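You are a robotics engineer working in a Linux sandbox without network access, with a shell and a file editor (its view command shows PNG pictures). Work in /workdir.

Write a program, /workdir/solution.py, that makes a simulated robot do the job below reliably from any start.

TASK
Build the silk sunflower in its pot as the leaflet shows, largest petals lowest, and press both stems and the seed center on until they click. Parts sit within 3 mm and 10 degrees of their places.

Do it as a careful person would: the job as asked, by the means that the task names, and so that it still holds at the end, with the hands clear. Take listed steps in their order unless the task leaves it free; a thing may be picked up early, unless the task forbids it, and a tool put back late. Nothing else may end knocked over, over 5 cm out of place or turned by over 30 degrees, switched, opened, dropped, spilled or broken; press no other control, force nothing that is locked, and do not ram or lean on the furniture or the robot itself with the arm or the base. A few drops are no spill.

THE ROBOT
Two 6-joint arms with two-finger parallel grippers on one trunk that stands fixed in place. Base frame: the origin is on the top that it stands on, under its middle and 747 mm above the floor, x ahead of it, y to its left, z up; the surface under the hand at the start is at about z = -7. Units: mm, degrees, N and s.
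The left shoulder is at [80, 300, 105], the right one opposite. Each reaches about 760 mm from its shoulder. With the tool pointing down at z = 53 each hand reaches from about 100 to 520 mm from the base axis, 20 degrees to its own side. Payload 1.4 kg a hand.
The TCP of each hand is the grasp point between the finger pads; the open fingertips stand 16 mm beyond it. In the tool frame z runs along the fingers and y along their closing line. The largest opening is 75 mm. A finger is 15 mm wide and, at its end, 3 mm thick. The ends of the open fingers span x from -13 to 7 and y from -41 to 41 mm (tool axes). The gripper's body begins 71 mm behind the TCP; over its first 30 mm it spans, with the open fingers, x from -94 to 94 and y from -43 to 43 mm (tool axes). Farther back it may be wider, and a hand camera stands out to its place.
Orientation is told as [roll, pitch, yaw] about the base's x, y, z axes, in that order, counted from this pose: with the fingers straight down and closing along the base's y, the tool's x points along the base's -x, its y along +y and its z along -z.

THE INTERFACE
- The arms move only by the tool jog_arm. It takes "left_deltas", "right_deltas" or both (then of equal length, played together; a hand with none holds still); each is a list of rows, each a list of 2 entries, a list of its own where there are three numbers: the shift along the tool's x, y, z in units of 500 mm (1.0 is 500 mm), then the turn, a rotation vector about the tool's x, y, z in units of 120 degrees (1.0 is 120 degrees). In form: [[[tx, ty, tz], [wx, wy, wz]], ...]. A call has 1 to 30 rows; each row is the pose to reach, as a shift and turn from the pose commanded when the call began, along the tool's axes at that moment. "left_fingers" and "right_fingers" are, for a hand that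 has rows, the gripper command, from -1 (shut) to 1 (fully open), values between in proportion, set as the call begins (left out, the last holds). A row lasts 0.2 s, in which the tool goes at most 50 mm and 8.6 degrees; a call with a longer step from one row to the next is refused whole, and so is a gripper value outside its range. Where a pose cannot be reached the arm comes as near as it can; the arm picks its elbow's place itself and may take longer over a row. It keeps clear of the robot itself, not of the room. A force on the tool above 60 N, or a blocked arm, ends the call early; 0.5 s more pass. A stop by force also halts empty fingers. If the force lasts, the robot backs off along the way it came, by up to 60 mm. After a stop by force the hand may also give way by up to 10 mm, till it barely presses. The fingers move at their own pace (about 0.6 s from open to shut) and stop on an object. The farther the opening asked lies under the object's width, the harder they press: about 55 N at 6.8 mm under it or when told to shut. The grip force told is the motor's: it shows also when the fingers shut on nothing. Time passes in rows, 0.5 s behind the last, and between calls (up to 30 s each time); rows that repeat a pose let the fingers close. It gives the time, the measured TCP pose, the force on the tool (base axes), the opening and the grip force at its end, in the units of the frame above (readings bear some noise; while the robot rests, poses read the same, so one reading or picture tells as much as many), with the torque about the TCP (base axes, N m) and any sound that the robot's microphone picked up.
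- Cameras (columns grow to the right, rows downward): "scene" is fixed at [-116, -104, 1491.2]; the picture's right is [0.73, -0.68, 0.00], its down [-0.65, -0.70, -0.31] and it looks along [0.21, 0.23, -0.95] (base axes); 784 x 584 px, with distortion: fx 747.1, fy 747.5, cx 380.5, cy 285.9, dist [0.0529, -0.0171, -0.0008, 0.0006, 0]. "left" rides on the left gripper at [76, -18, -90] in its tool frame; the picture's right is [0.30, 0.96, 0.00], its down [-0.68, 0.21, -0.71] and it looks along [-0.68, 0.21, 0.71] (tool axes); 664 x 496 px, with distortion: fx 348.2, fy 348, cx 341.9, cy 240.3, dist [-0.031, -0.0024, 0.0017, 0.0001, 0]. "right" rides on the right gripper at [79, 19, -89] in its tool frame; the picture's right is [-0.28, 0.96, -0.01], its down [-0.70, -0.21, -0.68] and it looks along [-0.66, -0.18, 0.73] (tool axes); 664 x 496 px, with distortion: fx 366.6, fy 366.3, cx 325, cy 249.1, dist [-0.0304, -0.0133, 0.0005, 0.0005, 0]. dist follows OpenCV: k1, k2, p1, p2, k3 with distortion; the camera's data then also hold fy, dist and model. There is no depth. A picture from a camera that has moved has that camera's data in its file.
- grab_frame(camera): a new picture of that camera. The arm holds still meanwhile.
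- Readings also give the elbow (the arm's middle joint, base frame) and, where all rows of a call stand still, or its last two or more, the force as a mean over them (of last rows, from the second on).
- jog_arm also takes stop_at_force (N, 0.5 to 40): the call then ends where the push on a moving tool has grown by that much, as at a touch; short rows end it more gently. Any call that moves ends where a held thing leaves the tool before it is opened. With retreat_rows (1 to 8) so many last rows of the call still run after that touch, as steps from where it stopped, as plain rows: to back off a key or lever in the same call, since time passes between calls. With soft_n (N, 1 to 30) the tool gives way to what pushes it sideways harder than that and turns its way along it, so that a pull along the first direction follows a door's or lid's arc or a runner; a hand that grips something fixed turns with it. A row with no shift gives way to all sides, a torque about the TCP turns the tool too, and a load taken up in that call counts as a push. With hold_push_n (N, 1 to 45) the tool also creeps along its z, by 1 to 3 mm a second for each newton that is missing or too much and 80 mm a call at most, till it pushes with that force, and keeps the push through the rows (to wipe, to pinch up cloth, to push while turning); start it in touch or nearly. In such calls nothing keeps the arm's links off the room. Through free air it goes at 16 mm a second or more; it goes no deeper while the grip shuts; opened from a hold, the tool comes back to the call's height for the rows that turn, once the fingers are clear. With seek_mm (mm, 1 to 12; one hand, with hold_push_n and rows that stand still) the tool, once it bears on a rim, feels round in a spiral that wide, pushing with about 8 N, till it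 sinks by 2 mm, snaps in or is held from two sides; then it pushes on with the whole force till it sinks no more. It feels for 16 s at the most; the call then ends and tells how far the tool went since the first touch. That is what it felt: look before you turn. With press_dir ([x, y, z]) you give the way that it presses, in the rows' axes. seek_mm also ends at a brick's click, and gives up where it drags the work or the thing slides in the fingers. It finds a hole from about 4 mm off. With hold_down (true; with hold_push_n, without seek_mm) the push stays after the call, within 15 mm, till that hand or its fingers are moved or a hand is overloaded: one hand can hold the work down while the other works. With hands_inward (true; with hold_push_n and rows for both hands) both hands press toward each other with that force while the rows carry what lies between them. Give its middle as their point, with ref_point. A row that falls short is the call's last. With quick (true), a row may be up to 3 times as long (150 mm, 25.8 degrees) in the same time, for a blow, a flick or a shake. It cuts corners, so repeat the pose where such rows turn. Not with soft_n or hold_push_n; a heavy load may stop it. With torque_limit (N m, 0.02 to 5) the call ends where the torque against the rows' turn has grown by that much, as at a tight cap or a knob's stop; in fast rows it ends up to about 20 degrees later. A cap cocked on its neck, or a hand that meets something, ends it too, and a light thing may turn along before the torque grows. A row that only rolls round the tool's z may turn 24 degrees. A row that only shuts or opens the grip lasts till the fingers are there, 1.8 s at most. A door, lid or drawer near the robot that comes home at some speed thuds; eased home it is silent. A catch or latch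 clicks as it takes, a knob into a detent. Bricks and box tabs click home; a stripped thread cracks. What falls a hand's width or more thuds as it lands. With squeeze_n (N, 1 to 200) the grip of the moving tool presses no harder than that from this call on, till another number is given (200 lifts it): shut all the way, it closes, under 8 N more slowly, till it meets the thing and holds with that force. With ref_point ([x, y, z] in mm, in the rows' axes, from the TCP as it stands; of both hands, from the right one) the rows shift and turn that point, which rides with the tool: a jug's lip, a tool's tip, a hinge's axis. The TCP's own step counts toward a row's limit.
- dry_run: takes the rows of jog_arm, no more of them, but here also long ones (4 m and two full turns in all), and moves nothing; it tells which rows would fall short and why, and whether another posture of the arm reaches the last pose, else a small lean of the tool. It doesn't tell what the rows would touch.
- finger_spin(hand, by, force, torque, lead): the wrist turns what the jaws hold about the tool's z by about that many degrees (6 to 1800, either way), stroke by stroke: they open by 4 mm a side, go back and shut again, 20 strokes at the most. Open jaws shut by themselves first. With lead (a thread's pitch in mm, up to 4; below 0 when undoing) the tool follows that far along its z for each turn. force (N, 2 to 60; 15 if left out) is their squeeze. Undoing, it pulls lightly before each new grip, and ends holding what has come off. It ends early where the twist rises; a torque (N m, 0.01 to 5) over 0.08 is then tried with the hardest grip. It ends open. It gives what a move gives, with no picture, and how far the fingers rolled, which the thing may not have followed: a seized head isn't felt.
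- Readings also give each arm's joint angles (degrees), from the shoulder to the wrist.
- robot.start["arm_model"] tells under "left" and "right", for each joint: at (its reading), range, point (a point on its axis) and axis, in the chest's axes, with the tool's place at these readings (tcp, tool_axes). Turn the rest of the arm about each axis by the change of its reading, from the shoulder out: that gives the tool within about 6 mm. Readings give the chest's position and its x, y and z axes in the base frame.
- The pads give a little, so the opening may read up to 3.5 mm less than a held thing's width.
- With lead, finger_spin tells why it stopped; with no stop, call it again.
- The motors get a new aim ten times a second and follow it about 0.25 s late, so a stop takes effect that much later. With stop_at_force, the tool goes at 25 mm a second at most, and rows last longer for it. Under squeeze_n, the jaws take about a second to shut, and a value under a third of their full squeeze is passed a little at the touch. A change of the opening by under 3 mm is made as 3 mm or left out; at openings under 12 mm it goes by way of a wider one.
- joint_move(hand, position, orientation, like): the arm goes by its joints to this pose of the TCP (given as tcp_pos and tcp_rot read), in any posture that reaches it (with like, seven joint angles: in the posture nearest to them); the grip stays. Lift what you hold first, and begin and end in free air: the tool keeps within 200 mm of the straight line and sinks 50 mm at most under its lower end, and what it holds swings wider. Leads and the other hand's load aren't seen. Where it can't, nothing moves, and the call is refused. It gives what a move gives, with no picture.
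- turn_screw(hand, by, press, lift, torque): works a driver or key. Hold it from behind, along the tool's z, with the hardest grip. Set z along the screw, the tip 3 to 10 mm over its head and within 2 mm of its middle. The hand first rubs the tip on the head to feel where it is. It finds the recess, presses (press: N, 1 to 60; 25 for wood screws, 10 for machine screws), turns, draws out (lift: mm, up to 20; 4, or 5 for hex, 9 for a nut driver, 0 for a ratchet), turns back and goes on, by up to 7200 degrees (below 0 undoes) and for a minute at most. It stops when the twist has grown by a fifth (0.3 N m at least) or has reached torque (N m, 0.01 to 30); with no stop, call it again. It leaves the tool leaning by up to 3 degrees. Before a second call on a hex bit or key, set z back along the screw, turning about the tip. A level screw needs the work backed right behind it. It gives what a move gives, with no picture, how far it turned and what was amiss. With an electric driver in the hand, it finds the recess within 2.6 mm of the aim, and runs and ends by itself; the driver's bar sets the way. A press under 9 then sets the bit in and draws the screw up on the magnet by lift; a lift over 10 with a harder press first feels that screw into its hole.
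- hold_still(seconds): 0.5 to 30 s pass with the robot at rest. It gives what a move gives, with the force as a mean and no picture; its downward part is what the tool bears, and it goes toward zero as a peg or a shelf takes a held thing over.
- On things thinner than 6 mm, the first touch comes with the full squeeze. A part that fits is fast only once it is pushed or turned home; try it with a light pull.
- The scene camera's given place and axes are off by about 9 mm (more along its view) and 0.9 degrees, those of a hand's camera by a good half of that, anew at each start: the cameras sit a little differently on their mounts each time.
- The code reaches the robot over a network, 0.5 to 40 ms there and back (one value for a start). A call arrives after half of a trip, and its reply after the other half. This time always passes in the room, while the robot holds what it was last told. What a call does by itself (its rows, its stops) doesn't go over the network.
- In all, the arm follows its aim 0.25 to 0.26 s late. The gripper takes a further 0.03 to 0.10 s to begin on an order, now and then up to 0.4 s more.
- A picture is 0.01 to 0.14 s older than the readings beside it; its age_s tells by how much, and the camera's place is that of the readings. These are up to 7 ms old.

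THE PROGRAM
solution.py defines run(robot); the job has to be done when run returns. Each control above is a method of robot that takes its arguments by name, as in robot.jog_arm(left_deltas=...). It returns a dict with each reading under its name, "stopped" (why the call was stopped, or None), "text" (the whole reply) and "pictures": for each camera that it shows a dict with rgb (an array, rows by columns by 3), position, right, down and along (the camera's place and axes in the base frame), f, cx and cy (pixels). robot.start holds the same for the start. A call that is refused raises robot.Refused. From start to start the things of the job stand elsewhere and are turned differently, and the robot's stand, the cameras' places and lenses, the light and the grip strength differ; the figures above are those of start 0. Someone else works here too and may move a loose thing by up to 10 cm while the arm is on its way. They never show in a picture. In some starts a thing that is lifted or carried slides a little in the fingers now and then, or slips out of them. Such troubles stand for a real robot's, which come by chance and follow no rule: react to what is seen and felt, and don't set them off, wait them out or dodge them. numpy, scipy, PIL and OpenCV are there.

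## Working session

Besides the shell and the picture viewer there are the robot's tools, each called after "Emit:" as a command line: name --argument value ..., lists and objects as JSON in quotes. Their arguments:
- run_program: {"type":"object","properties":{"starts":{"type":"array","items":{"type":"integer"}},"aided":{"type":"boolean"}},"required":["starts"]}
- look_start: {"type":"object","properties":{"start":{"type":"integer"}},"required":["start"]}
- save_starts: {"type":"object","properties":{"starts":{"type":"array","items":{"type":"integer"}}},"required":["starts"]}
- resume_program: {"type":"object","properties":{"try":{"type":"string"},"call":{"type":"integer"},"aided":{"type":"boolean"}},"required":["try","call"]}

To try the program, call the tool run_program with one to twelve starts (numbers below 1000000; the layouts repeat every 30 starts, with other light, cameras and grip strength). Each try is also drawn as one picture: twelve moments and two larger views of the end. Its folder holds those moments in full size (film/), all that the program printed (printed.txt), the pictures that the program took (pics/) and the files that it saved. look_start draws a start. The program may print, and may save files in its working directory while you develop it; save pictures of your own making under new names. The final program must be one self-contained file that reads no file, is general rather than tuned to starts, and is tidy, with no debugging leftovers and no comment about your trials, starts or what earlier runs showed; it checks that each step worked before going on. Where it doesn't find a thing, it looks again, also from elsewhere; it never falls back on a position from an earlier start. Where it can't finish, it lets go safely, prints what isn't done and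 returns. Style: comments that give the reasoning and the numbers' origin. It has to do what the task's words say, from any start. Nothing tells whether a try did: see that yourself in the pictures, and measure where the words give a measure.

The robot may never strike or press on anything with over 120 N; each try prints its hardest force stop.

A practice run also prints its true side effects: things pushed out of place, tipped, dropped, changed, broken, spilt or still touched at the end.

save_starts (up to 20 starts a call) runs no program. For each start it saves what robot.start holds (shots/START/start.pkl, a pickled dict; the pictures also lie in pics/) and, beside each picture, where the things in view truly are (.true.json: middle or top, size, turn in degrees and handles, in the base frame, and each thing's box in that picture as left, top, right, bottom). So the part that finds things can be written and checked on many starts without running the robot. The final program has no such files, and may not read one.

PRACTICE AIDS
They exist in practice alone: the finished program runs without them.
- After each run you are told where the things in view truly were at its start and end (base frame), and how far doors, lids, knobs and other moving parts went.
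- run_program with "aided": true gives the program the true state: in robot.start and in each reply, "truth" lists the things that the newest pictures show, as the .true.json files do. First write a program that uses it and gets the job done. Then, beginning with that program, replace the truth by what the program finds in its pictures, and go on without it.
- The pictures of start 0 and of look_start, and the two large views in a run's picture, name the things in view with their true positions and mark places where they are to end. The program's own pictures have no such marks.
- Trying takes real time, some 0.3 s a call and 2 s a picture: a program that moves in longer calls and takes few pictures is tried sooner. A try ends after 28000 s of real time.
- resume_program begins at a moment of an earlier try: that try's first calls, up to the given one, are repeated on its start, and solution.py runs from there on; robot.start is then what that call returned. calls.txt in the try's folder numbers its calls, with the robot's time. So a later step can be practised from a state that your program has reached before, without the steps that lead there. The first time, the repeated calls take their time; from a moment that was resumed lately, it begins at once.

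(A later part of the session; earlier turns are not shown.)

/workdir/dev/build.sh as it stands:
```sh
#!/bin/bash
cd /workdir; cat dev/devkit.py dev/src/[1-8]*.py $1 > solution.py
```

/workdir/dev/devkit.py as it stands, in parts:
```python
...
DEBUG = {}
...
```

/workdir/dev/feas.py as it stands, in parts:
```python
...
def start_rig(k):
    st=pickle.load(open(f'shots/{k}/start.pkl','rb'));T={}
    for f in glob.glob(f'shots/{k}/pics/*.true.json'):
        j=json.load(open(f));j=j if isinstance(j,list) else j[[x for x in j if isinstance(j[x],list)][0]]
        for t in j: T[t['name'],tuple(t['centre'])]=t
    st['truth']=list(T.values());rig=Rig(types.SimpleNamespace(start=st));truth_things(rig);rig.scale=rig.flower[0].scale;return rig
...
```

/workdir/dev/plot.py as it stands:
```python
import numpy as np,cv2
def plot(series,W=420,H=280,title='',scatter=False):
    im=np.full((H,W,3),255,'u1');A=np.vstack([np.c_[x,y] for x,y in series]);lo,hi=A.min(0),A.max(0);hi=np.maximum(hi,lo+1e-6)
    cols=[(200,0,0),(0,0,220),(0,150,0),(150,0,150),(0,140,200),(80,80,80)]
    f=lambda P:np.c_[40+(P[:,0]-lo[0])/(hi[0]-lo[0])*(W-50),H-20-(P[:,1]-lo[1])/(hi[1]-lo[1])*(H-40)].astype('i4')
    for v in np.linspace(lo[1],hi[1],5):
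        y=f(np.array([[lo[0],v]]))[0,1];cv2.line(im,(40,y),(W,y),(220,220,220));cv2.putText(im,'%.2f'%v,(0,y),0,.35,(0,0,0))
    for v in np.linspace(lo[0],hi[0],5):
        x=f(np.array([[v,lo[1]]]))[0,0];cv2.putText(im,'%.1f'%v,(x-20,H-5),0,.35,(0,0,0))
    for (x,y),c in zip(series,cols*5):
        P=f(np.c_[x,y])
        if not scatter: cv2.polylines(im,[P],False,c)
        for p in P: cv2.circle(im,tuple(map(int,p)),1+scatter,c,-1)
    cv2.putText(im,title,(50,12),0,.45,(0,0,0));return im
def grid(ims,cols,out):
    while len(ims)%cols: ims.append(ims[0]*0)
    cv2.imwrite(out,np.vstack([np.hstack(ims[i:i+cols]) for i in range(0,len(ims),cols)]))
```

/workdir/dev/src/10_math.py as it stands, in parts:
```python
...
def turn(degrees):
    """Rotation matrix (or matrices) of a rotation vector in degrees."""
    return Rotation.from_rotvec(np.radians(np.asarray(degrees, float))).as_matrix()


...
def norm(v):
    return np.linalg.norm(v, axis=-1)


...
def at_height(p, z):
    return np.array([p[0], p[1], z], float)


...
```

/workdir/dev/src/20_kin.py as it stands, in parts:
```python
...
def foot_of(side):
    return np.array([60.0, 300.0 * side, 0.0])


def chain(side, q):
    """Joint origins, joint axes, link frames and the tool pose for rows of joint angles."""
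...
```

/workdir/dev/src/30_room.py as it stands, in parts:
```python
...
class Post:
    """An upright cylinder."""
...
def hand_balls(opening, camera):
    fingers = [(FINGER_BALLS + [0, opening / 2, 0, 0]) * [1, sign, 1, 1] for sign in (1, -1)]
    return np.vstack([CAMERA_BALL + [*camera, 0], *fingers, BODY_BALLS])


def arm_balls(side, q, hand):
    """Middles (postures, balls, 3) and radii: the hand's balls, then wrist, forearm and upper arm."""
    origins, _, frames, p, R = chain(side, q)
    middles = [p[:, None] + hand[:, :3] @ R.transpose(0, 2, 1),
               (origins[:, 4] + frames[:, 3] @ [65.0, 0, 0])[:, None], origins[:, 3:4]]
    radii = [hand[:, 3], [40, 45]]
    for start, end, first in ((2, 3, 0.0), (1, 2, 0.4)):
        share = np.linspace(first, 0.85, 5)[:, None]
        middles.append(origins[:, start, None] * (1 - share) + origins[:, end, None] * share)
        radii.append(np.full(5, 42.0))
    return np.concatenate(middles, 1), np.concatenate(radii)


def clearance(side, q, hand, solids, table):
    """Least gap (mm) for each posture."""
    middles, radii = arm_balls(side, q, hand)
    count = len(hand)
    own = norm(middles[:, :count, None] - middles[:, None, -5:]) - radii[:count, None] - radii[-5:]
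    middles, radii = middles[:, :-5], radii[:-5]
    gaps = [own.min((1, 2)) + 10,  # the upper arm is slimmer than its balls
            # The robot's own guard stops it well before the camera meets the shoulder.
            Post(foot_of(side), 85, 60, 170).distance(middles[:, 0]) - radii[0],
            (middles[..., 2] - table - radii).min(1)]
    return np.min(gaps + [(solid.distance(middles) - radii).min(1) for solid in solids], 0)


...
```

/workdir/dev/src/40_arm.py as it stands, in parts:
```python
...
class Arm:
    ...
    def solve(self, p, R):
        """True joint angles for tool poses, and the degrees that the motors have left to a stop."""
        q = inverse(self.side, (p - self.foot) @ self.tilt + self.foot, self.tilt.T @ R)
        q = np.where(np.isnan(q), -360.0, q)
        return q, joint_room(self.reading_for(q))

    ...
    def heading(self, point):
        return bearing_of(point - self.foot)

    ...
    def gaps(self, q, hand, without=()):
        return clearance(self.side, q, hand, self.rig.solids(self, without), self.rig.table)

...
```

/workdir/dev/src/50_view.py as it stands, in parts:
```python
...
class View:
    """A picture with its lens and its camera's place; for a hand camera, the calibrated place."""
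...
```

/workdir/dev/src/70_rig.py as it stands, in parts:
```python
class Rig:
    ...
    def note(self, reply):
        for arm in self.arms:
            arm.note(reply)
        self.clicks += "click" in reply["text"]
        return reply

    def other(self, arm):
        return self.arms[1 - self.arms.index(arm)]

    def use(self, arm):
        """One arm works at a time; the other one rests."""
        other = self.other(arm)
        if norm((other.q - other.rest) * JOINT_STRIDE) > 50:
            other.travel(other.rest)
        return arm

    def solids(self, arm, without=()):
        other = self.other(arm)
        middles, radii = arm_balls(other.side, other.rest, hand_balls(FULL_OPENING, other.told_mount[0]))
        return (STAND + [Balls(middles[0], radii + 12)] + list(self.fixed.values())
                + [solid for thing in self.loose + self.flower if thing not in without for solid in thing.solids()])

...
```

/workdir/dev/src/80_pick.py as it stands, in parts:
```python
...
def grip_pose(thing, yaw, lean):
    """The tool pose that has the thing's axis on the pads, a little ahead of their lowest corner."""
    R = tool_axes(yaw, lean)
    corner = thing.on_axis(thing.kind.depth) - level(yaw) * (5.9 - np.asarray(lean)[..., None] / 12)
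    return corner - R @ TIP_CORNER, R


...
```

```bash
cd /workdir; cat dev/devkit.py dev/e6.py dev/off.py dev/feas.py
```

```text
import pickle, json, time, os, traceback
DEBUG = {}
class Tap:
    """records every call"""
    def __init__(s, robot): s.r=robot; s.start=robot.start; s.Refused=robot.Refused; s.n=0; s.tag=''; s.log=[('start',{},robot.start,'')]; s.truth={}
    def __getattr__(s, name):
        f=getattr(s.r,name)
        def call(**kw):
            rep=f(**kw); s.n+=1; s.log.append((name,kw,{k:v for k,v in rep.items() if k!='pictures'},s.tag))
            extra=[l for l in rep['text'].split('\n') if name=='jog_arm' and not l.startswith(('t:','left_','right_','chest','left joints','right joints'))]
            if extra: print('   [%d]'%s.n,extra)
            return rep
        return call
def truth_things(rig):
    T=rig.robot.start['truth']; pot=[t for t in T if 'planter' in t['name']][0];rig.table=pot['foot_top_z'][0]+2;s=pot['size'][0]/100
    K={'planter':POT,'lower':LOWER,'upper':UPPER,'bow':BOW,'silk leaf':LEAF,'calyx':CALYX,'large':LARGE,'middle':MIDDLE,'small':SMALL,'seed':SEED}
    for t in T:
        c=np.array(t['centre']);sz=np.array(t['size']);R=turn([0,0,t['yaw']])
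        if t['name']=='leaflet':
            rig.fixed['leaflet']=Box(c-R[:,1]*32,R@turn([-27,0,0]),[sz[0]/2+15,20,sz[2]*.57]);rig.fixed['back']=Box(c+R[:,1]*32,R@turn([27,0,0]),[sz[0]/2+15,20,sz[2]*.57])
        elif t['name']=='stem block': rig.fixed['block']=Box(c+2*UP,R,sz/2+[3,3,0])
        for n,k in K.items():
            if n in t['name']:
                p=at_height(c,rig.table+k.tall*s)-(40*s*R[:,0] if k is LEAF else -15.5*s*R[:,1] if k is BOW else 0)
                (rig.flower if k is POT else rig.loose).append(Thing(k,p,R,s))
def overlay(v,model,f,half=None,k=3,size=240,centre=None):
    R=f.R*f.scale;c=v.pixels(f.p if centre is None else centre);half=half or size/k/2;k=size/half/2
    M=np.array([[-k,0,size/2+k*c[0]],[0,-k,size/2+k*c[1]]]) if v.arm else np.array([[k,0,size/2-k*c[0]],[0,k,size/2-k*c[1]]])
    im=cv2.warpAffine(np.ascontiguousarray(v.rgb[...,::-1]),M,(size,size),flags=cv2.INTER_CUBIC);im=(255*(im/255.)**.8).astype('u1')
    for e in model.edges(np.linalg.solve(R,v.place-f.p)):
        if not len(e.points): continue
        e=e.keep(v.shows(f.p+e.points@R.T))
        if not len(e.points): continue
        px,n=e.drawn(v,f.p,R);w,s=nearest_edges(v,px,n,e.tint,2.)
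        for a,g in zip(px,s):
            a=M@np.r_[a,1];cv2.circle(im,(int(a[0]*16),int(a[1]*16)),10,(255,255,255) if g>.25 else (255,0,255),-1,shift=4)
    cv2.putText(im,' '.join('%.2f'%s for s in f.shares),(2,12),0,.4,(0,0,255))
    return im
def hook(robot):
    """log fits and views"""
    G=globals();fm=G['fit_model'];DEBUG.update(ims=[],views=[],fits=[])
    def fit(model,views,p,R,scale,spread,*a,**k):
        f=fm(model,views,p,R,scale,spread,*a,**k);v=views[-1];low=max(model.lowest,model.profile[-1,1]);big=max(model.profile[:,0].max()*1.5,-low*.65,20)
        im=overlay(v,model,f,half=big*v.zoom(f.p),centre=f.p+f.R[:,2]*low/2,size=200);cv2.putText(im,'%d:%d'%(len(DEBUG['ims']),robot.n),(2,196),0,.4,(0,0,255));DEBUG['ims'].append(im)
        DEBUG['fits'].append((robot.n,[x.index for x in views],p,R,scale,spread,a,k,model.profile,model.lowest))
        print('      fit#%d [%d]'%(len(DEBUG['ims'])-1,robot.n),'shares',np.round(f.shares,2),'moved',(f.p-p).round(2),'turn',turn_of(R.T@f.R).round(1),'scale %.3f'%f.scale);return f
    G['fit_model']=fit;init=View.__init__
    def vinit(s,picture,arm=None):
        init(s,picture,arm);s.index=len(DEBUG['views']);DEBUG['views'].append(dict(picture=picture,arm=arm and arm.name,play=arm and s.play,width=arm and s.width,call=robot.n,tag=robot.tag))
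    View.__init__=vinit
def dump(robot,rig):
    pickle.dump(dict(log=robot.log,views=DEBUG['views'],fits=DEBUG['fits'],cal=[(a.offset,a.tilt,a.sag,a.mount) for a in rig.arms],specks=DEBUG.get('specks')),open('dump.pkl','wb'))
    ims=DEBUG['ims']
    for k in range(0,len(ims),48):
        x=ims[k:k+48];x+=[x[0]*0]*(-len(x)%8);cv2.imwrite('fits%d.jpg'%(k//48),np.vstack([np.hstack(x[i:i+8]) for i in range(0,len(x),8)]))
def run(robot):
    np.set_printoptions(suppress=True,precision=2,linewidth=200)
    robot=Tap(robot);hook(robot); rig=Rig(robot); truth_things(rig); rng=np.random.default_rng(2)
    try:
        for a in rig.arms:
            p,R=a.pose; a.line(p-40*level(a.heading(p))+50*UP,tool_axes(a.heading(p),10)); a.travel(a.rest)
        views=[];C=np.array([570,-50,120.])
        for a in rig.arms:
            n=0;robot.tag='cal';rig.use(a)
            while n<16:
                p=np.array([rng.uniform(170,380),rng.uniform(-400,400),rng.uniform(150,320)])
                if a.side*p[1]<-120: continue
                y=bearing_of(C-p)+rng.uniform(-35,35)
                q,room=a.solve(p,tool_axes(y,rng.uniform(-5,50))@turn([rng.uniform(-20,20),0,rng.uniform(-30,30)]))
                if room<6 or a.gaps(q,a.hand())[0]<45: continue
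                a.travel(q,margin=40); views.append(a.look()); n+=1
        DEBUG['specks']=calibrate(rig.arms,views); print(DEBUG['x'].round(2),np.median(DEBUG['err']));robot.tag=''
        pot=rig.flower[0];a=rig.use(min(rig.arms,key=lambda a:norm(a.foot-pot.p)));p0=pot.p.copy();measure(a,pot,3,.03);rig.scale=pot.scale;rig.table=pot.p[2]-POT.tall*rig.scale
        for t in rig.loose: t.p=t.p+pot.p-p0;t.scale=rig.scale
        rig.fixed['block'].middle+=pot.p-p0
        for kind,facing in ((LOWER,0),(BOW,-90),(LEAF,-80),(LEAF,90),(UPPER,0),(CALYX,0),(LARGE,0),(MIDDLE,0),(SMALL,0),(SEED,0)):
            add(rig,[t for t in rig.loose if t.kind is kind][0],facing)
        for a in rig.arms: rig.use(a)
    except Exception: traceback.print_exc(limit=-3)
    finally: dump(robot,rig)
"""offline helpers: load the sources and replay a log"""
import glob,sys,os,types
sys.path.insert(0,'/workdir/dev')
for f in ['/workdir/dev/devkit.py']+sorted(glob.glob('/workdir/dev/src/[1-8]*.py')): exec(compile(open(f).read(),f,'exec'))
from plot import plot,grid
np.set_printoptions(suppress=True,precision=2,linewidth=220)
def replay(run):
    log=pickle.load(open(run+'/log.pkl','rb'))
    rig=Rig(types.SimpleNamespace(start=log[0][2])); views=[]
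    for k,(name,kw,rep,tag) in enumerate(log):
        if name=='grab_frame':
            c=kw['camera'];v=View(rep['pictures'][c],None if c=='scene' else rig.arms[list(SIDES).index(c)]);v.tag=tag;v.call=k;v.truth=rep.get('truth');views.append(v)
            if c!='scene': v.fused=v.arm.reading.copy()
        elif 'left_tcp_pos' in rep:
            rig.note(rep)
            for a in rig.arms:
                if a.name+'_deltas' in kw:
                    p0,R0=a.command;poses=[(p0+R0@np.array(t)*500,R0@turn(np.array(w)*120)) for t,w in kw[a.name+'_deltas']]
                    J=inverse(a.side,*map(np.array,zip(*poses)))
                    for q in J: a.play=np.where(np.abs(J[-1]-q)>1.5,PLAY*np.sign(q-J[-1]),a.play)
                    p,R=poses[-1];p1,R1=forward(a.side,a.reading);a.command=p+.1*(p1-p),turn(.1*turn_of(R1@R.T))@R
    return rig,views,log

def cached(run):
    """replayed and calibrated old-format run"""
    f=run+'/cal.pkl';rig,V,log=replay(run)
    if os.path.exists(f): st=pickle.load(open(f,'rb'))
    else:
        pts=calibrate(rig.arms,[v for v in V if v.tag=='cal']);print(run,np.median(DEBUG['err']).round(3),DEBUG['x'][:,12:].ravel())
        st=[(a.offset,a.tilt,a.sag,a.mount) for a in rig.arms],pts;pickle.dump(st,open(f,'wb'))
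    for a,x in zip(rig.arms,st[0]): a.offset,a.tilt,a.sag,a.mount=x
    for v in V:
        if v.arm: v.relocate()
    rig.specks=st[1]
    return rig,V,log[0][2]['truth']
RUNS=[os.path.dirname(f) for f in sorted(glob.glob('/workdir/runs/01[01]*/ba.pkl'))]

def load(run):
    d=pickle.load(open(run+'/dump.pkl','rb'));rig=Rig(types.SimpleNamespace(start=d['log'][0][2]));V=[]
    for a,x in zip(rig.arms,d['cal']): a.offset,a.tilt,a.sag,a.mount=x
    for r in d['views']:
        a=r['arm'] and rig.arms[list(SIDES).index(r['arm'])]
        if a: a.play,a.width=r['play'],r['width']
        v=View(r['picture'],a);v.tag,v.call=r['tag'],r['call'];V.append(v)
    return rig,V,d
exec(open('/workdir/dev/off.py').read())
def start_rig(k):
    st=pickle.load(open(f'shots/{k}/start.pkl','rb'));T={}
    for f in glob.glob(f'shots/{k}/pics/*.true.json'):
        j=json.load(open(f));j=j if isinstance(j,list) else j[[x for x in j if isinstance(j[x],list)][0]]
        for t in j: T[t['name'],tuple(t['centre'])]=t
    st['truth']=list(T.values());rig=Rig(types.SimpleNamespace(start=st));truth_things(rig);rig.scale=rig.flower[0].scale;return rig
if __name__=='__main__':
  for k in range(30):
    rig=start_rig(k);out=[]
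    for kind,facing in ((LOWER,0),(BOW,-90),(LEAF,-80),(LEAF,90),(UPPER,0),(CALYX,0),(LARGE,0),(MIDDLE,0),(SMALL,0),(SEED,0)):
        th=[t for t in rig.loose if t.kind is kind];seat,depth=seat_of(rig,kind,facing)
        if th:
            th=th[0];pegs=[p for p in rig.flower if p.kind in STEMS]
            E=[(ease(a,th,lift_for(kind),[th]),ease(a,seat,depth+HOVER,pegs,kind in CLICK_DEPTH)) for a in rig.arms];P=[best_grip(kind,*e) for e in E];i=np.argmax([p[0] for p in P])
            out.append('%s%3.1f/%2d'%('LR'[i],P[i][0],P[i][1]) if P[i][0]>0 else 'x%3.0f,%2.0f'%(max(max(best_grip(kind,e[0],e[0])[0],-9) for e in E),max(max(best_grip(kind,e[1],e[1])[0],-9) for e in E)));rig.loose.remove(th)
        else: out.append('   ?   ')
        rig.flower.append(seat)
    print('%2d'%k,rig.flower[0].p[:2],' '.join(out))
```

```bash
cd /workdir; time python dev/feas.py; cat > dev/t.py <<'E'
exec(open('/workdir/dev/feas.py').read().split("if __name__")[0])
for k in (0,1,2):
    rig=start_rig(k)
    th=[t for t in rig.loose if t.kind is CALYX][0]
    print(th.p, rig.table)
    for a in rig.arms:
        for lean in (0,20,40,45,50):
            p,R=grip_pose(th,a.heading(th.p),lean);q,room=a.solve(p,R)
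            hand=hand_balls(th.kind.width+SPARE_OPENING,a.told_mount[0]);m,r=arm_balls(a.side,q,hand)
            g=m[0,:,2]-rig.table-r
            print(a.name,lean,room.round(1),a.gaps(q,hand,[th]).round(1),g.argmin(),g.min().round(1))
E
python dev/t.py
```

```text
 0 [311. 184.] L7.9/15 R5.5/35 x  1, 4 L5.9/35 R5.4/40 x -3, 7 L6.3/25 L7.3/25 L0.1/45 R3.3/45
 1 [143. -56.] R8.0/15 L7.8/15 R2.9/45 R6.3/30 R7.6/20 x -0, 7 L6.6/30 L1.5/45 L5.3/35 R3.7/40
 2 [228.  43.] L8.0/15 x  6, 8 x  4, 7 R1.7/45 R7.6/20 x -0, 7 L4.8/40 L6.4/30 L5.7/30 R5.4/45
 3 [ 201. -193.] R7.5/15 R4.9/30 R0.7/40 R6.9/10 R7.6/20 L2.9/45 L6.1/40 L1.8/45 L5.8/40 x  0, 6
 4 [179.  -5.] R8.0/15 R7.2/15 R4.6/15 R1.3/35 R7.6/20 x -0, 7 R6.8/25 L2.7/45 x -0, 7 R1.4/45
 5 [288. 319.] L7.7/15 x  6, 2 L4.1/30 x  2, 7 L7.6/20 L5.0/40 L4.9/40 L6.7/30 x -1, 7 L4.8/35
 6 [168. 143.] R8.0/15 R7.3/20 R6.3/25 R6.9/30 R7.1/25 x -0, 7 L5.8/35 L6.6/35 L6.0/35 R6.2/35
 7 [295. 157.] L8.0/15 L7.4/15 R1.4/45 L6.1/30 R5.1/45 x -1, 7 L4.3/40 L7.0/25 x -5, 7 L7.0/25
 8 [150. -92.] L8.0/15 R7.4/15 R6.8/20 R2.9/30 R7.6/20 x -3, 7 L6.8/30 L6.5/30 L6.3/30 R5.0/35
 9 [299. 207.] L8.0/15 R6.0/40 L4.2/40 x  3, 8 L7.6/20 x -0, 7 L5.5/35 L6.9/25 x -3, 7 L6.8/25
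10 [316.  76.] R7.9/15 x  6, 7 L3.7/40 x  2, 8 L7.8/15 R4.4/40 L6.8/25 L1.8/45 L0.6/45 R6.3/30
11 [298. -79.] R8.0/15 R7.3/15 R3.6/40 R2.2/ 0 R8.0/15 x -0, 7 L4.6/40 L4.6/40 R7.2/25 R3.3/40
12 [175.  70.] R8.0/15 x  1, 8 L6.7/20 R1.7/30 L7.8/15 x -0, 7 L6.0/35 L7.3/25 x -4, 7 R5.9/35
13 [321.  51.] L8.0/15 L6.6/25 L3.6/40 x  6, 8 L7.6/20 x -0, 7 R6.9/30 L6.9/30 L0.7/45 R5.4/35
14 [264. 260.] L7.7/15 L2.4/25 L2.8/15 L3.4/40 L7.6/20 x -3, 7 L4.2/40 L6.5/30 L4.2/40 L5.2/30
15 [153.  45.] L8.0/15 R7.4/15 R5.3/45 L3.0/40 L7.6/20 x -0, 7 L6.5/25 L6.6/30 L2.2/45 R6.0/35
16 [270. 147.] L7.9/15 R7.1/25 R1.9/45 L6.1/30 L7.8/15 x -3, 7 L6.7/25 L6.9/25 L2.4/45 L3.0/30
17 [324. 226.] L7.9/15 L0.2/45 L1.9/20 L5.9/30 L7.9/15 L6.8/25 L3.2/40 L4.7/40 x -2, 7 L5.8/35
18 [274. 163.] L8.0/15 R4.1/30 R5.0/40 L4.3/40 L7.5/20 x -0, 7 L6.7/25 L6.9/30 L0.9/45 L6.5/30
19 [226. -13.] R8.0/15 R7.2/15 x  2, 6 R4.5/30 R8.0/15 x -3, 7 L5.1/40 x -0, 7 x -0, 7 R3.6/40
20 [184. 193.] L7.5/15 x  7, 7 R5.6/45 L2.0/40 L7.3/25 x -7, 7 L5.9/35 L1.9/45 L0.8/45 R6.0/40
21 [273.  26.] R7.6/20 R6.9/15 R3.6/40 x  2, 8 R7.6/20 R6.2/35 L3.9/40 L4.8/40 x -0, 7 R6.6/25
22 [319. 160.] L8.0/15 x  7, 7 R3.8/40 L2.4/45 L7.6/20 x -0, 7 L5.4/45 L6.8/30 L4.7/40 L6.9/30
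23 [302. 201.] L8.0/15 R5.6/40 x  5, 4 L4.2/40 L7.6/20 x -6, 7 L6.9/25 L6.9/25 L2.8/40 L2.6/35
24 [ 263. -206.] R7.9/15 x  8, 7 R5.0/35 R0.5/45 R7.5/20 x -0, 7 R5.3/35 x -0, 7 R6.4/30 R4.0/40
25 [322. 280.] L7.9/15 L3.5/15 L2.6/30 L5.7/35 L7.6/20 x -1, 7 L6.6/30 L7.3/25 L1.6/45 L2.7/40
26 [ 118. -110.] L8.0/15 x -1, 8 R4.5/35 R2.1/20 R7.6/20 x -0, 7 L4.7/40 L0.7/45 L6.1/40 R3.6/40
27 [147. -41.] R8.0/15 x  8, 8 R3.5/40 R6.2/30 R8.0/15 x -2, 7 L6.5/30 L7.0/25 x -1, 7 x -0, 7
28 [293. 108.] L8.0/15 x  7, 7 R2.3/45 L0.2/ 0 L7.4/20 x -0, 7 L5.6/35 x -2, 7 L1.4/45 L6.6/30
29 [334. 105.] L7.9/15 x  6, 7 L3.5/40 L0.0/15 R5.4/40 x -3, 7 L3.3/40 L6.9/25 L1.9/45 L6.7/30
[607.   273.     4.41] -5.0
left 0 -377.9 [192.] 43 173.6
left 20 16.8 [1.8] 1 1.8
left 40 67.2 [2.8] 1 2.8
left 45 75.0 [3.] 1 3.0
left 50 75.0 [-3.3] 0 -3.3
right 0 -377.9 [186.2] 43 173.6
right 20 -377.9 [185.7] 43 173.6
right 40 -377.9 [185.3] 43 173.6
right 45 -377.9 [185.2] 43 173.6
right 50 -377.9 [185.1] 43 173.6
[466.   204.     3.19] -7.0
left 0 19.4 [2.8] 1 2.8
left 20 52.4 [4.6] 1 4.6
left 40 51.2 [5.6] 1 5.6
left 45 45.3 [1.9] 1 5.7
left 50 39.7 [-10.9] 0 -1.9
right 0 -377.9 [186.7] 43 175.6
right 20 -377.9 [186.2] 43 175.6
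right 40 7.2 [5.3] 11 5.3
right 45 30.4 [-3.3] 11 5.5
right 50 43.2 [-10.] 0 -4.1
[600.   417.     1.99] -8.0
left 0 -377.9 [187.1] 43 176.6
left 20 11.6 [2.1] 11 2.1
left 40 65.7 [3.1] 11 3.1
left 45 73.6 [3.2] 11 3.2
left 50 76.3 [-8.8] 0 -8.8
right 0 -377.9 [176.3] 43 176.6
right 20 -377.9 [175.7] 43 176.6
right 40 -377.9 [175.3] 43 176.6
right 45 -377.9 [175.2] 43 176.6
right 50 -377.9 [175.1] 43 176.6
real	0m33.990s
user	0m32.624s
sys	0m1.054s
```

View /workdir/start0/pics/000_scene.png

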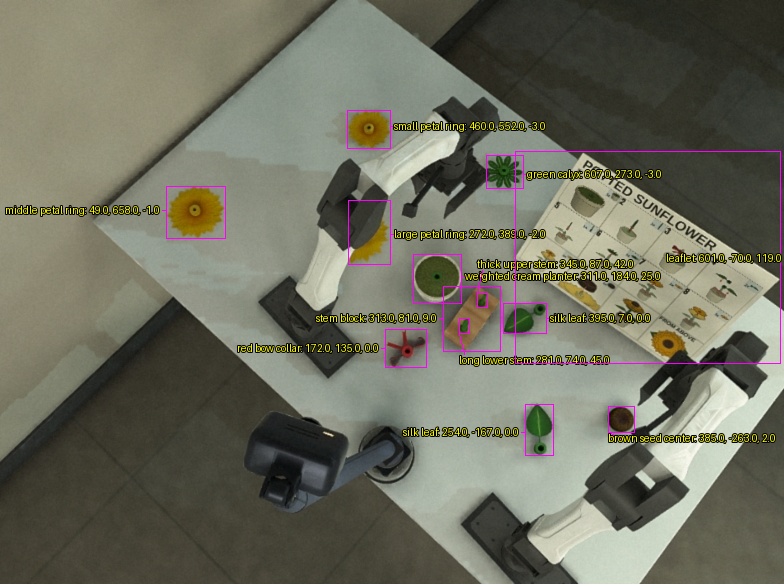

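```bash
cd /workdir; python - <<'E'
import re
f='dev/src/30_room.py';s=open(f).read()
s=s.replace('''def arm_balls(side, q, hand):
    """Middles (postures, balls, 3) and radii: the hand's balls, then wrist, forearm and upper arm."""
    origins, _, frames, p, R = chain(side, q)''','''def arm_balls(arm, q, hand):
    """Middles (postures, balls, 3) and radii: the hand's balls, then wrist, forearm and upper arm."""
    origins, _, frames, p, R = chain(arm.side, q)''')
s=s.replace('''    return np.concatenate(middles, 1), np.concatenate(radii)
''','''    return (np.concatenate(middles, 1) - arm.foot) @ arm.tilt.T + arm.foot, np.concatenate(radii)
''')
s=s.replace('''def clearance(side, q, hand, solids, table):''','''def clearance(arm, q, hand, solids, table):''').replace("middles, radii = arm_balls(side, q, hand)","middles, radii = arm_balls(arm, q, hand)").replace("Post(foot_of(side), 85, 60, 170)","Post(arm.foot, 85, 60, 170)")
open(f,'w').write(s)
f='dev/src/40_arm.py';s=open(f).read()
s=s.replace("clearance(self.side, q,","clearance(self, q,");open(f,'w').write(s)
f='dev/src/70_rig.py';s=open(f).read()
s=s.replace("arm_balls(other.side,","arm_balls(other,");open(f,'w').write(s)
E
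python dev/feas.py; dev/build.sh dev/e6.py
```

```text
 0 [311. 184.] L7.9/15 R5.0/35 L2.1/ 0 L7.3/20 R5.4/40 L7.3/25 L7.1/25 L7.3/25 L7.3/25 R5.9/45
 1 [143. -56.] R8.0/15 L7.8/15 R7.6/15 R7.9/15 R7.6/20 L6.9/30 L6.6/30 L6.9/30 L6.9/30 R6.3/30
 2 [228.  43.] L8.0/15 x  6, 8 x  8, 8 R6.3/25 R7.6/20 L7.3/25 L7.3/25 L6.4/25 L7.1/25 R3.6/45
 3 [ 201. -193.] R7.5/15 R5.9/25 R6.4/25 R7.2/15 R7.6/20 L6.2/40 R6.6/35 L6.2/40 L5.8/40 x -0, 6
 4 [179.  -5.] R8.0/15 R7.2/15 R4.6/15 R7.4/15 R7.6/20 L7.1/25 R6.8/25 L7.0/30 L6.9/30 R6.9/30
 5 [288. 319.] L7.7/15 x  8, 2 L7.4/15 L6.6/15 L7.6/20 L6.9/30 L6.9/30 L6.7/30 L5.9/45 L6.0/30
 6 [168. 143.] R8.0/15 R7.3/20 R6.3/25 L7.9/15 R7.1/25 L6.6/35 L5.8/35 L6.6/35 L6.1/35 R6.0/35
 7 [295. 157.] L8.0/15 L7.4/15 R6.7/30 L7.5/15 R5.1/45 L7.3/25 L7.3/25 L6.9/25 L6.6/35 L7.0/25
 8 [150. -92.] L8.0/15 R7.4/15 R6.8/20 R6.4/20 R7.6/20 L6.2/40 L6.8/30 L6.5/30 R6.5/35 R5.0/35
 9 [299. 207.] L8.0/15 R6.0/40 L7.2/15 x  8, 8 L7.6/20 L7.3/25 L7.3/25 L6.9/25 L6.9/30 L6.8/25
10 [316.  76.] R7.9/15 x  8, 7 L7.9/15 x  8, 8 L7.8/15 L7.3/25 L6.8/25 L7.3/25 L7.3/25 R6.3/30
11 [298. -79.] R8.0/15 R7.3/15 R7.3/15 R2.2/ 0 R8.0/15 L6.9/30 R7.1/25 L6.9/30 R7.2/25 R7.3/25
12 [175.  70.] R8.0/15 x  2, 8 L7.0/15 R5.9/20 L7.8/15 L7.2/25 L7.3/25 L7.3/25 L6.9/30 R6.7/30
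13 [321.  51.] L8.0/15 L6.6/25 L7.7/15 x  6, 8 L7.6/20 L7.3/25 R6.9/30 L7.2/25 L7.3/25 R6.5/35
14 [264. 260.] L7.7/15 R3.1/50 L2.8/15 L6.9/15 L7.6/20 L7.0/30 L6.8/30 L6.4/30 L6.9/30 L5.2/30
15 [153.  45.] L8.0/15 R7.4/15 R5.3/45 L7.6/15 L7.6/20 L6.9/30 L6.5/25 L6.6/30 L7.0/30 R6.9/30
16 [270. 147.] L7.9/15 R7.1/25 R7.0/25 L6.1/30 L7.8/15 L7.3/25 L6.7/25 L6.7/25 L7.2/25 L6.9/25
17 [324. 226.] L7.9/15 L0.2/45 L5.8/10 L7.1/15 L7.9/15 L6.8/25 L7.3/25 L7.3/25 L7.3/25 L7.3/25
18 [274. 163.] L8.0/15 R4.1/30 R6.8/30 L6.2/30 L7.6/20 L7.0/25 L6.7/25 L6.9/30 L6.9/30 L6.5/30
19 [226. -13.] R8.0/15 R7.2/15 R2.6/20 R7.7/15 R8.0/15 L6.9/30 L7.3/25 L7.3/25 L7.3/25 R7.3/25
20 [184. 193.] L7.5/15 x  8, 7 R5.3/45 L7.5/15 L7.3/25 L6.6/35 L5.9/35 L6.6/35 L6.6/35 R6.0/40
21 [273.  26.] R8.0/15 R6.9/15 R7.8/15 x  8, 8 R7.6/20 R7.3/25 L7.3/25 L7.3/25 L7.3/25 L7.3/25
22 [319. 160.] L8.0/15 x  7, 7 R5.8/35 L6.7/30 L7.6/20 L7.1/25 L5.7/35 L6.8/30 L6.9/30 L6.9/30
23 [302. 201.] L8.0/15 R5.9/40 x  8, 8 L7.3/15 L8.0/15 L6.9/30 L6.9/25 L6.9/25 L7.3/25 L7.0/25
24 [ 263. -206.] R7.9/15 x  8, 7 R5.6/25 R6.8/15 R7.6/20 R6.9/30 R6.9/30 L5.9/45 R6.4/30 R5.6/30
25 [322. 280.] L7.9/15 L3.5/15 L4.9/10 L7.3/15 L7.9/15 L7.3/25 L7.3/25 L7.3/25 L6.6/35 L6.9/30
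26 [ 118. -110.] L8.0/15 x -1, 8 R7.6/10 R7.1/15 R7.6/20 L6.9/30 R6.9/30 L6.9/30 L6.1/40 R4.8/30
27 [147. -41.] R8.0/15 x  8, 8 R7.4/15 R6.5/25 R8.0/15 L6.9/30 R7.3/25 L7.0/25 L7.3/25 L1.4/20
28 [293. 108.] L8.0/15 x  8, 7 R7.2/25 L0.2/ 0 L7.4/20 L6.9/30 L7.0/30 L6.9/30 L7.0/30 L6.9/30
29 [334. 105.] L7.9/15 x  7, 7 L7.8/15 L0.0/15 L6.8/15 L7.3/25 L7.3/25 L6.8/25 L7.3/25 L7.3/25
```

Emit:
run_program --starts '[1]' --aided true

```text
start 1: the program ran to its end; ended at 247 s after 179 calls; force stops 0; side effects: none; picture: runs/016_start1/film.png
truly, at the start (base frame, mm): weighted cream planter middle [143.0, -56.0, 25.0], turned -31.0 degrees; red bow collar middle [328.0, 44.0, -1.0], turned -39.0 degrees; silk leaf middle [335.0, -237.0, -1.0], turned 169.0 degrees; silk leaf middle [286.0, -465.0, -1.0], turned -6.0 degrees; green calyx middle [466.0, 204.0, -5.0], turned -40.0 degrees; large petal ring middle [261.0, 241.0, -4.0], turned -120.0 degrees; middle petal ring middle [508.0, 479.0, -3.0], turned 178.0 degrees; small petal ring middle [279.0, 490.0, -4.0], turned -23.0 degrees; long lower stem middle [301.0, -128.0, 46.0], turned 67.0 degrees; thick upper stem middle [365.0, -156.0, 44.0], turned 63.0 degrees; brown seed center middle [392.0, -302.0, 1.0], turned -74.0 degrees; stem block middle [333.0, -142.0, 9.0], turned -113.0 degrees; leaflet middle [586.0, -197.0, 121.0], turned -96.0 degrees
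truly, at the end (base frame, mm): weighted cream planter middle [143.0, -56.0, 26.0], turned -30.0 degrees; red bow collar middle [396.0, 92.0, -1.0], turned -39.0 degrees; silk leaf middle [335.0, -237.0, -1.0], turned 169.0 degrees; silk leaf middle [286.0, -465.0, -1.0], turned -6.0 degrees; green calyx middle [466.0, 204.0, -5.0], turned -40.0 degrees; large petal ring middle [261.0, 241.0, -4.0], turned -120.0 degrees; middle petal ring middle [508.0, 479.0, -3.0], turned 178.0 degrees; small petal ring middle [279.0, 490.0, -4.0], turned -23.0 degrees; long lower stem middle [143.0, -56.0, 81.0], turned 52.0 degrees; thick upper stem middle [367.0, -156.0, 44.0], turned 63.0 degrees; brown seed center middle [392.0, -302.0, 1.0], turned -74.0 degrees; stem block middle [335.0, -141.0, 9.0], turned -114.0 degrees; leaflet middle [586.0, -197.0, 121.0], turned -96.0 degrees
[0.95 0.91 0.9 ] moved [-0.03 -0.01 -0.03] turn [ 0.1 -0.1  0. ] scale 1.047
      fit#3 [79] shares [0.82] moved [ 3.34 -0.07 -0.85] turn [-0.  -0.1 -0. ] scale 1.047
      fit#4 [81] shares [0.76 0.85] moved [ 0.02 -1.03 -0.68] turn [ 0.2 -0.2 -0. ] scale 1.047
lower stem left score 8.0 lean 15 -63.00037328492681 -80.0
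      fit#5 [83] shares [0.72] moved [-1.   -0.36 -0.03] turn [0.1 0.  0. ] scale 1.047
      fit#6 [92] shares [0.84] moved [-0.52 -0.55  0.15] turn [0.  0.1 0. ] scale 1.047
      fit#7 [104] shares [0.91] moved [0.19 0.06 0.93] turn [ 0.6 -0.9 -0. ] scale 1.047
      fit#8 [106] shares [0.89] moved [-0.45 -1.42  0.91] turn [-0.1  0.  -0. ] scale 1.047
      fit#9 [108] shares [0.9  0.97] moved [-0.11  0.13 -0.09] turn [0.1 0.2 0. ] scale 1.047
   peg moved [-0.56 -1.29  0.82]
      fit#10 [110] shares [0.37] moved [ 0.   -0.15  0.07] turn [-0.  -0.1 -0. ] scale 1.047
   down False [ 1.1 -2.  -1.5] [ 0.3 -2.1  9.8] clicks 0
   press 4.0 [-1.   0.8  3.4] [133.4 -58.4  32. ] 0
   press 7.0 [0.2 0.2 6.5] [133.3 -58.2  31.7] 0
   press 10.0 [-0.6 -0.2  9. ] [133.  -57.6  31.2] 0
   [159] ['heard: snap']
   press 13.0 [ 1.3 -1.2 10.9] [132.4 -56.6  30. ] 0
   press 16.0 [ 0.9 -1.  15.7] [132.  -56.3  29.5] 0
   press 19.0 [ 2.  -1.1 19.9] [131.9 -56.2  28.8] 0
   press 22.0 [ 0.9  0.5 20.8] [131.5 -55.2  28. ] 0
   press 25.0 [-0.1  0.7 23.3] [130.7 -53.2  26.1] 0
   press 28.0 [ 0.7 -1.2 26. ] [130.5 -51.9  22.9] 0
   press 31.0 [-0.9  1.8 28.5] [130.1 -51.7  22. ] 0
   press 34.0 [ 1.4  0.2 32.9] [130.2 -52.4  21.7] 0
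   press 37.0 [-0.9  1.3 33.4] [129.8 -51.1  21.4] 0
   press 40.0 [ 0.4 -1.2 37.3] [129.6 -50.9  21.1] 0
   pressed [-0.2 -1.5 -2.5]
      fit#11 [173] shares [0.91] moved [ 2.43 -0.79  1.89] turn [-0. -0. -0.] scale 1.047
      fit#12 [175] shares [0.89 0.73] moved [-0.11  0.47 -0.38] turn [ 0.2 -0.   0. ] scale 1.047
   sits [ 1.  -0.3 -1. ] lean 0.2 facing 50
      fit#13 [177] shares [0.07] moved [ 8.88 16.41 13.45] turn [ 0. -0. -0.] scale 1.047
      fit#14 [179] shares [0.] moved [0. 0. 0.] turn [0. 0. 0.] scale 1.047
Traceback (most recent call last):
  File "solution.py", line 1398, in run
    add(rig,[t for t in rig.loose if t.kind is kind][0],facing)
    ~~~^^^^^^^^^^^^^^^^^^^^^^^^^^^^^^^^^^^^^^^^^^^^^^^^^^^^^^^^
  File "solution.py", line 1344, in add
    measure(arm, thing)
    ~~~~~~~^^^^^^^^^^^^
  File "solution.py", line 1147, in measure
    raise Missing(thing)
<run_path>.Missing: the bow is not where it was
```

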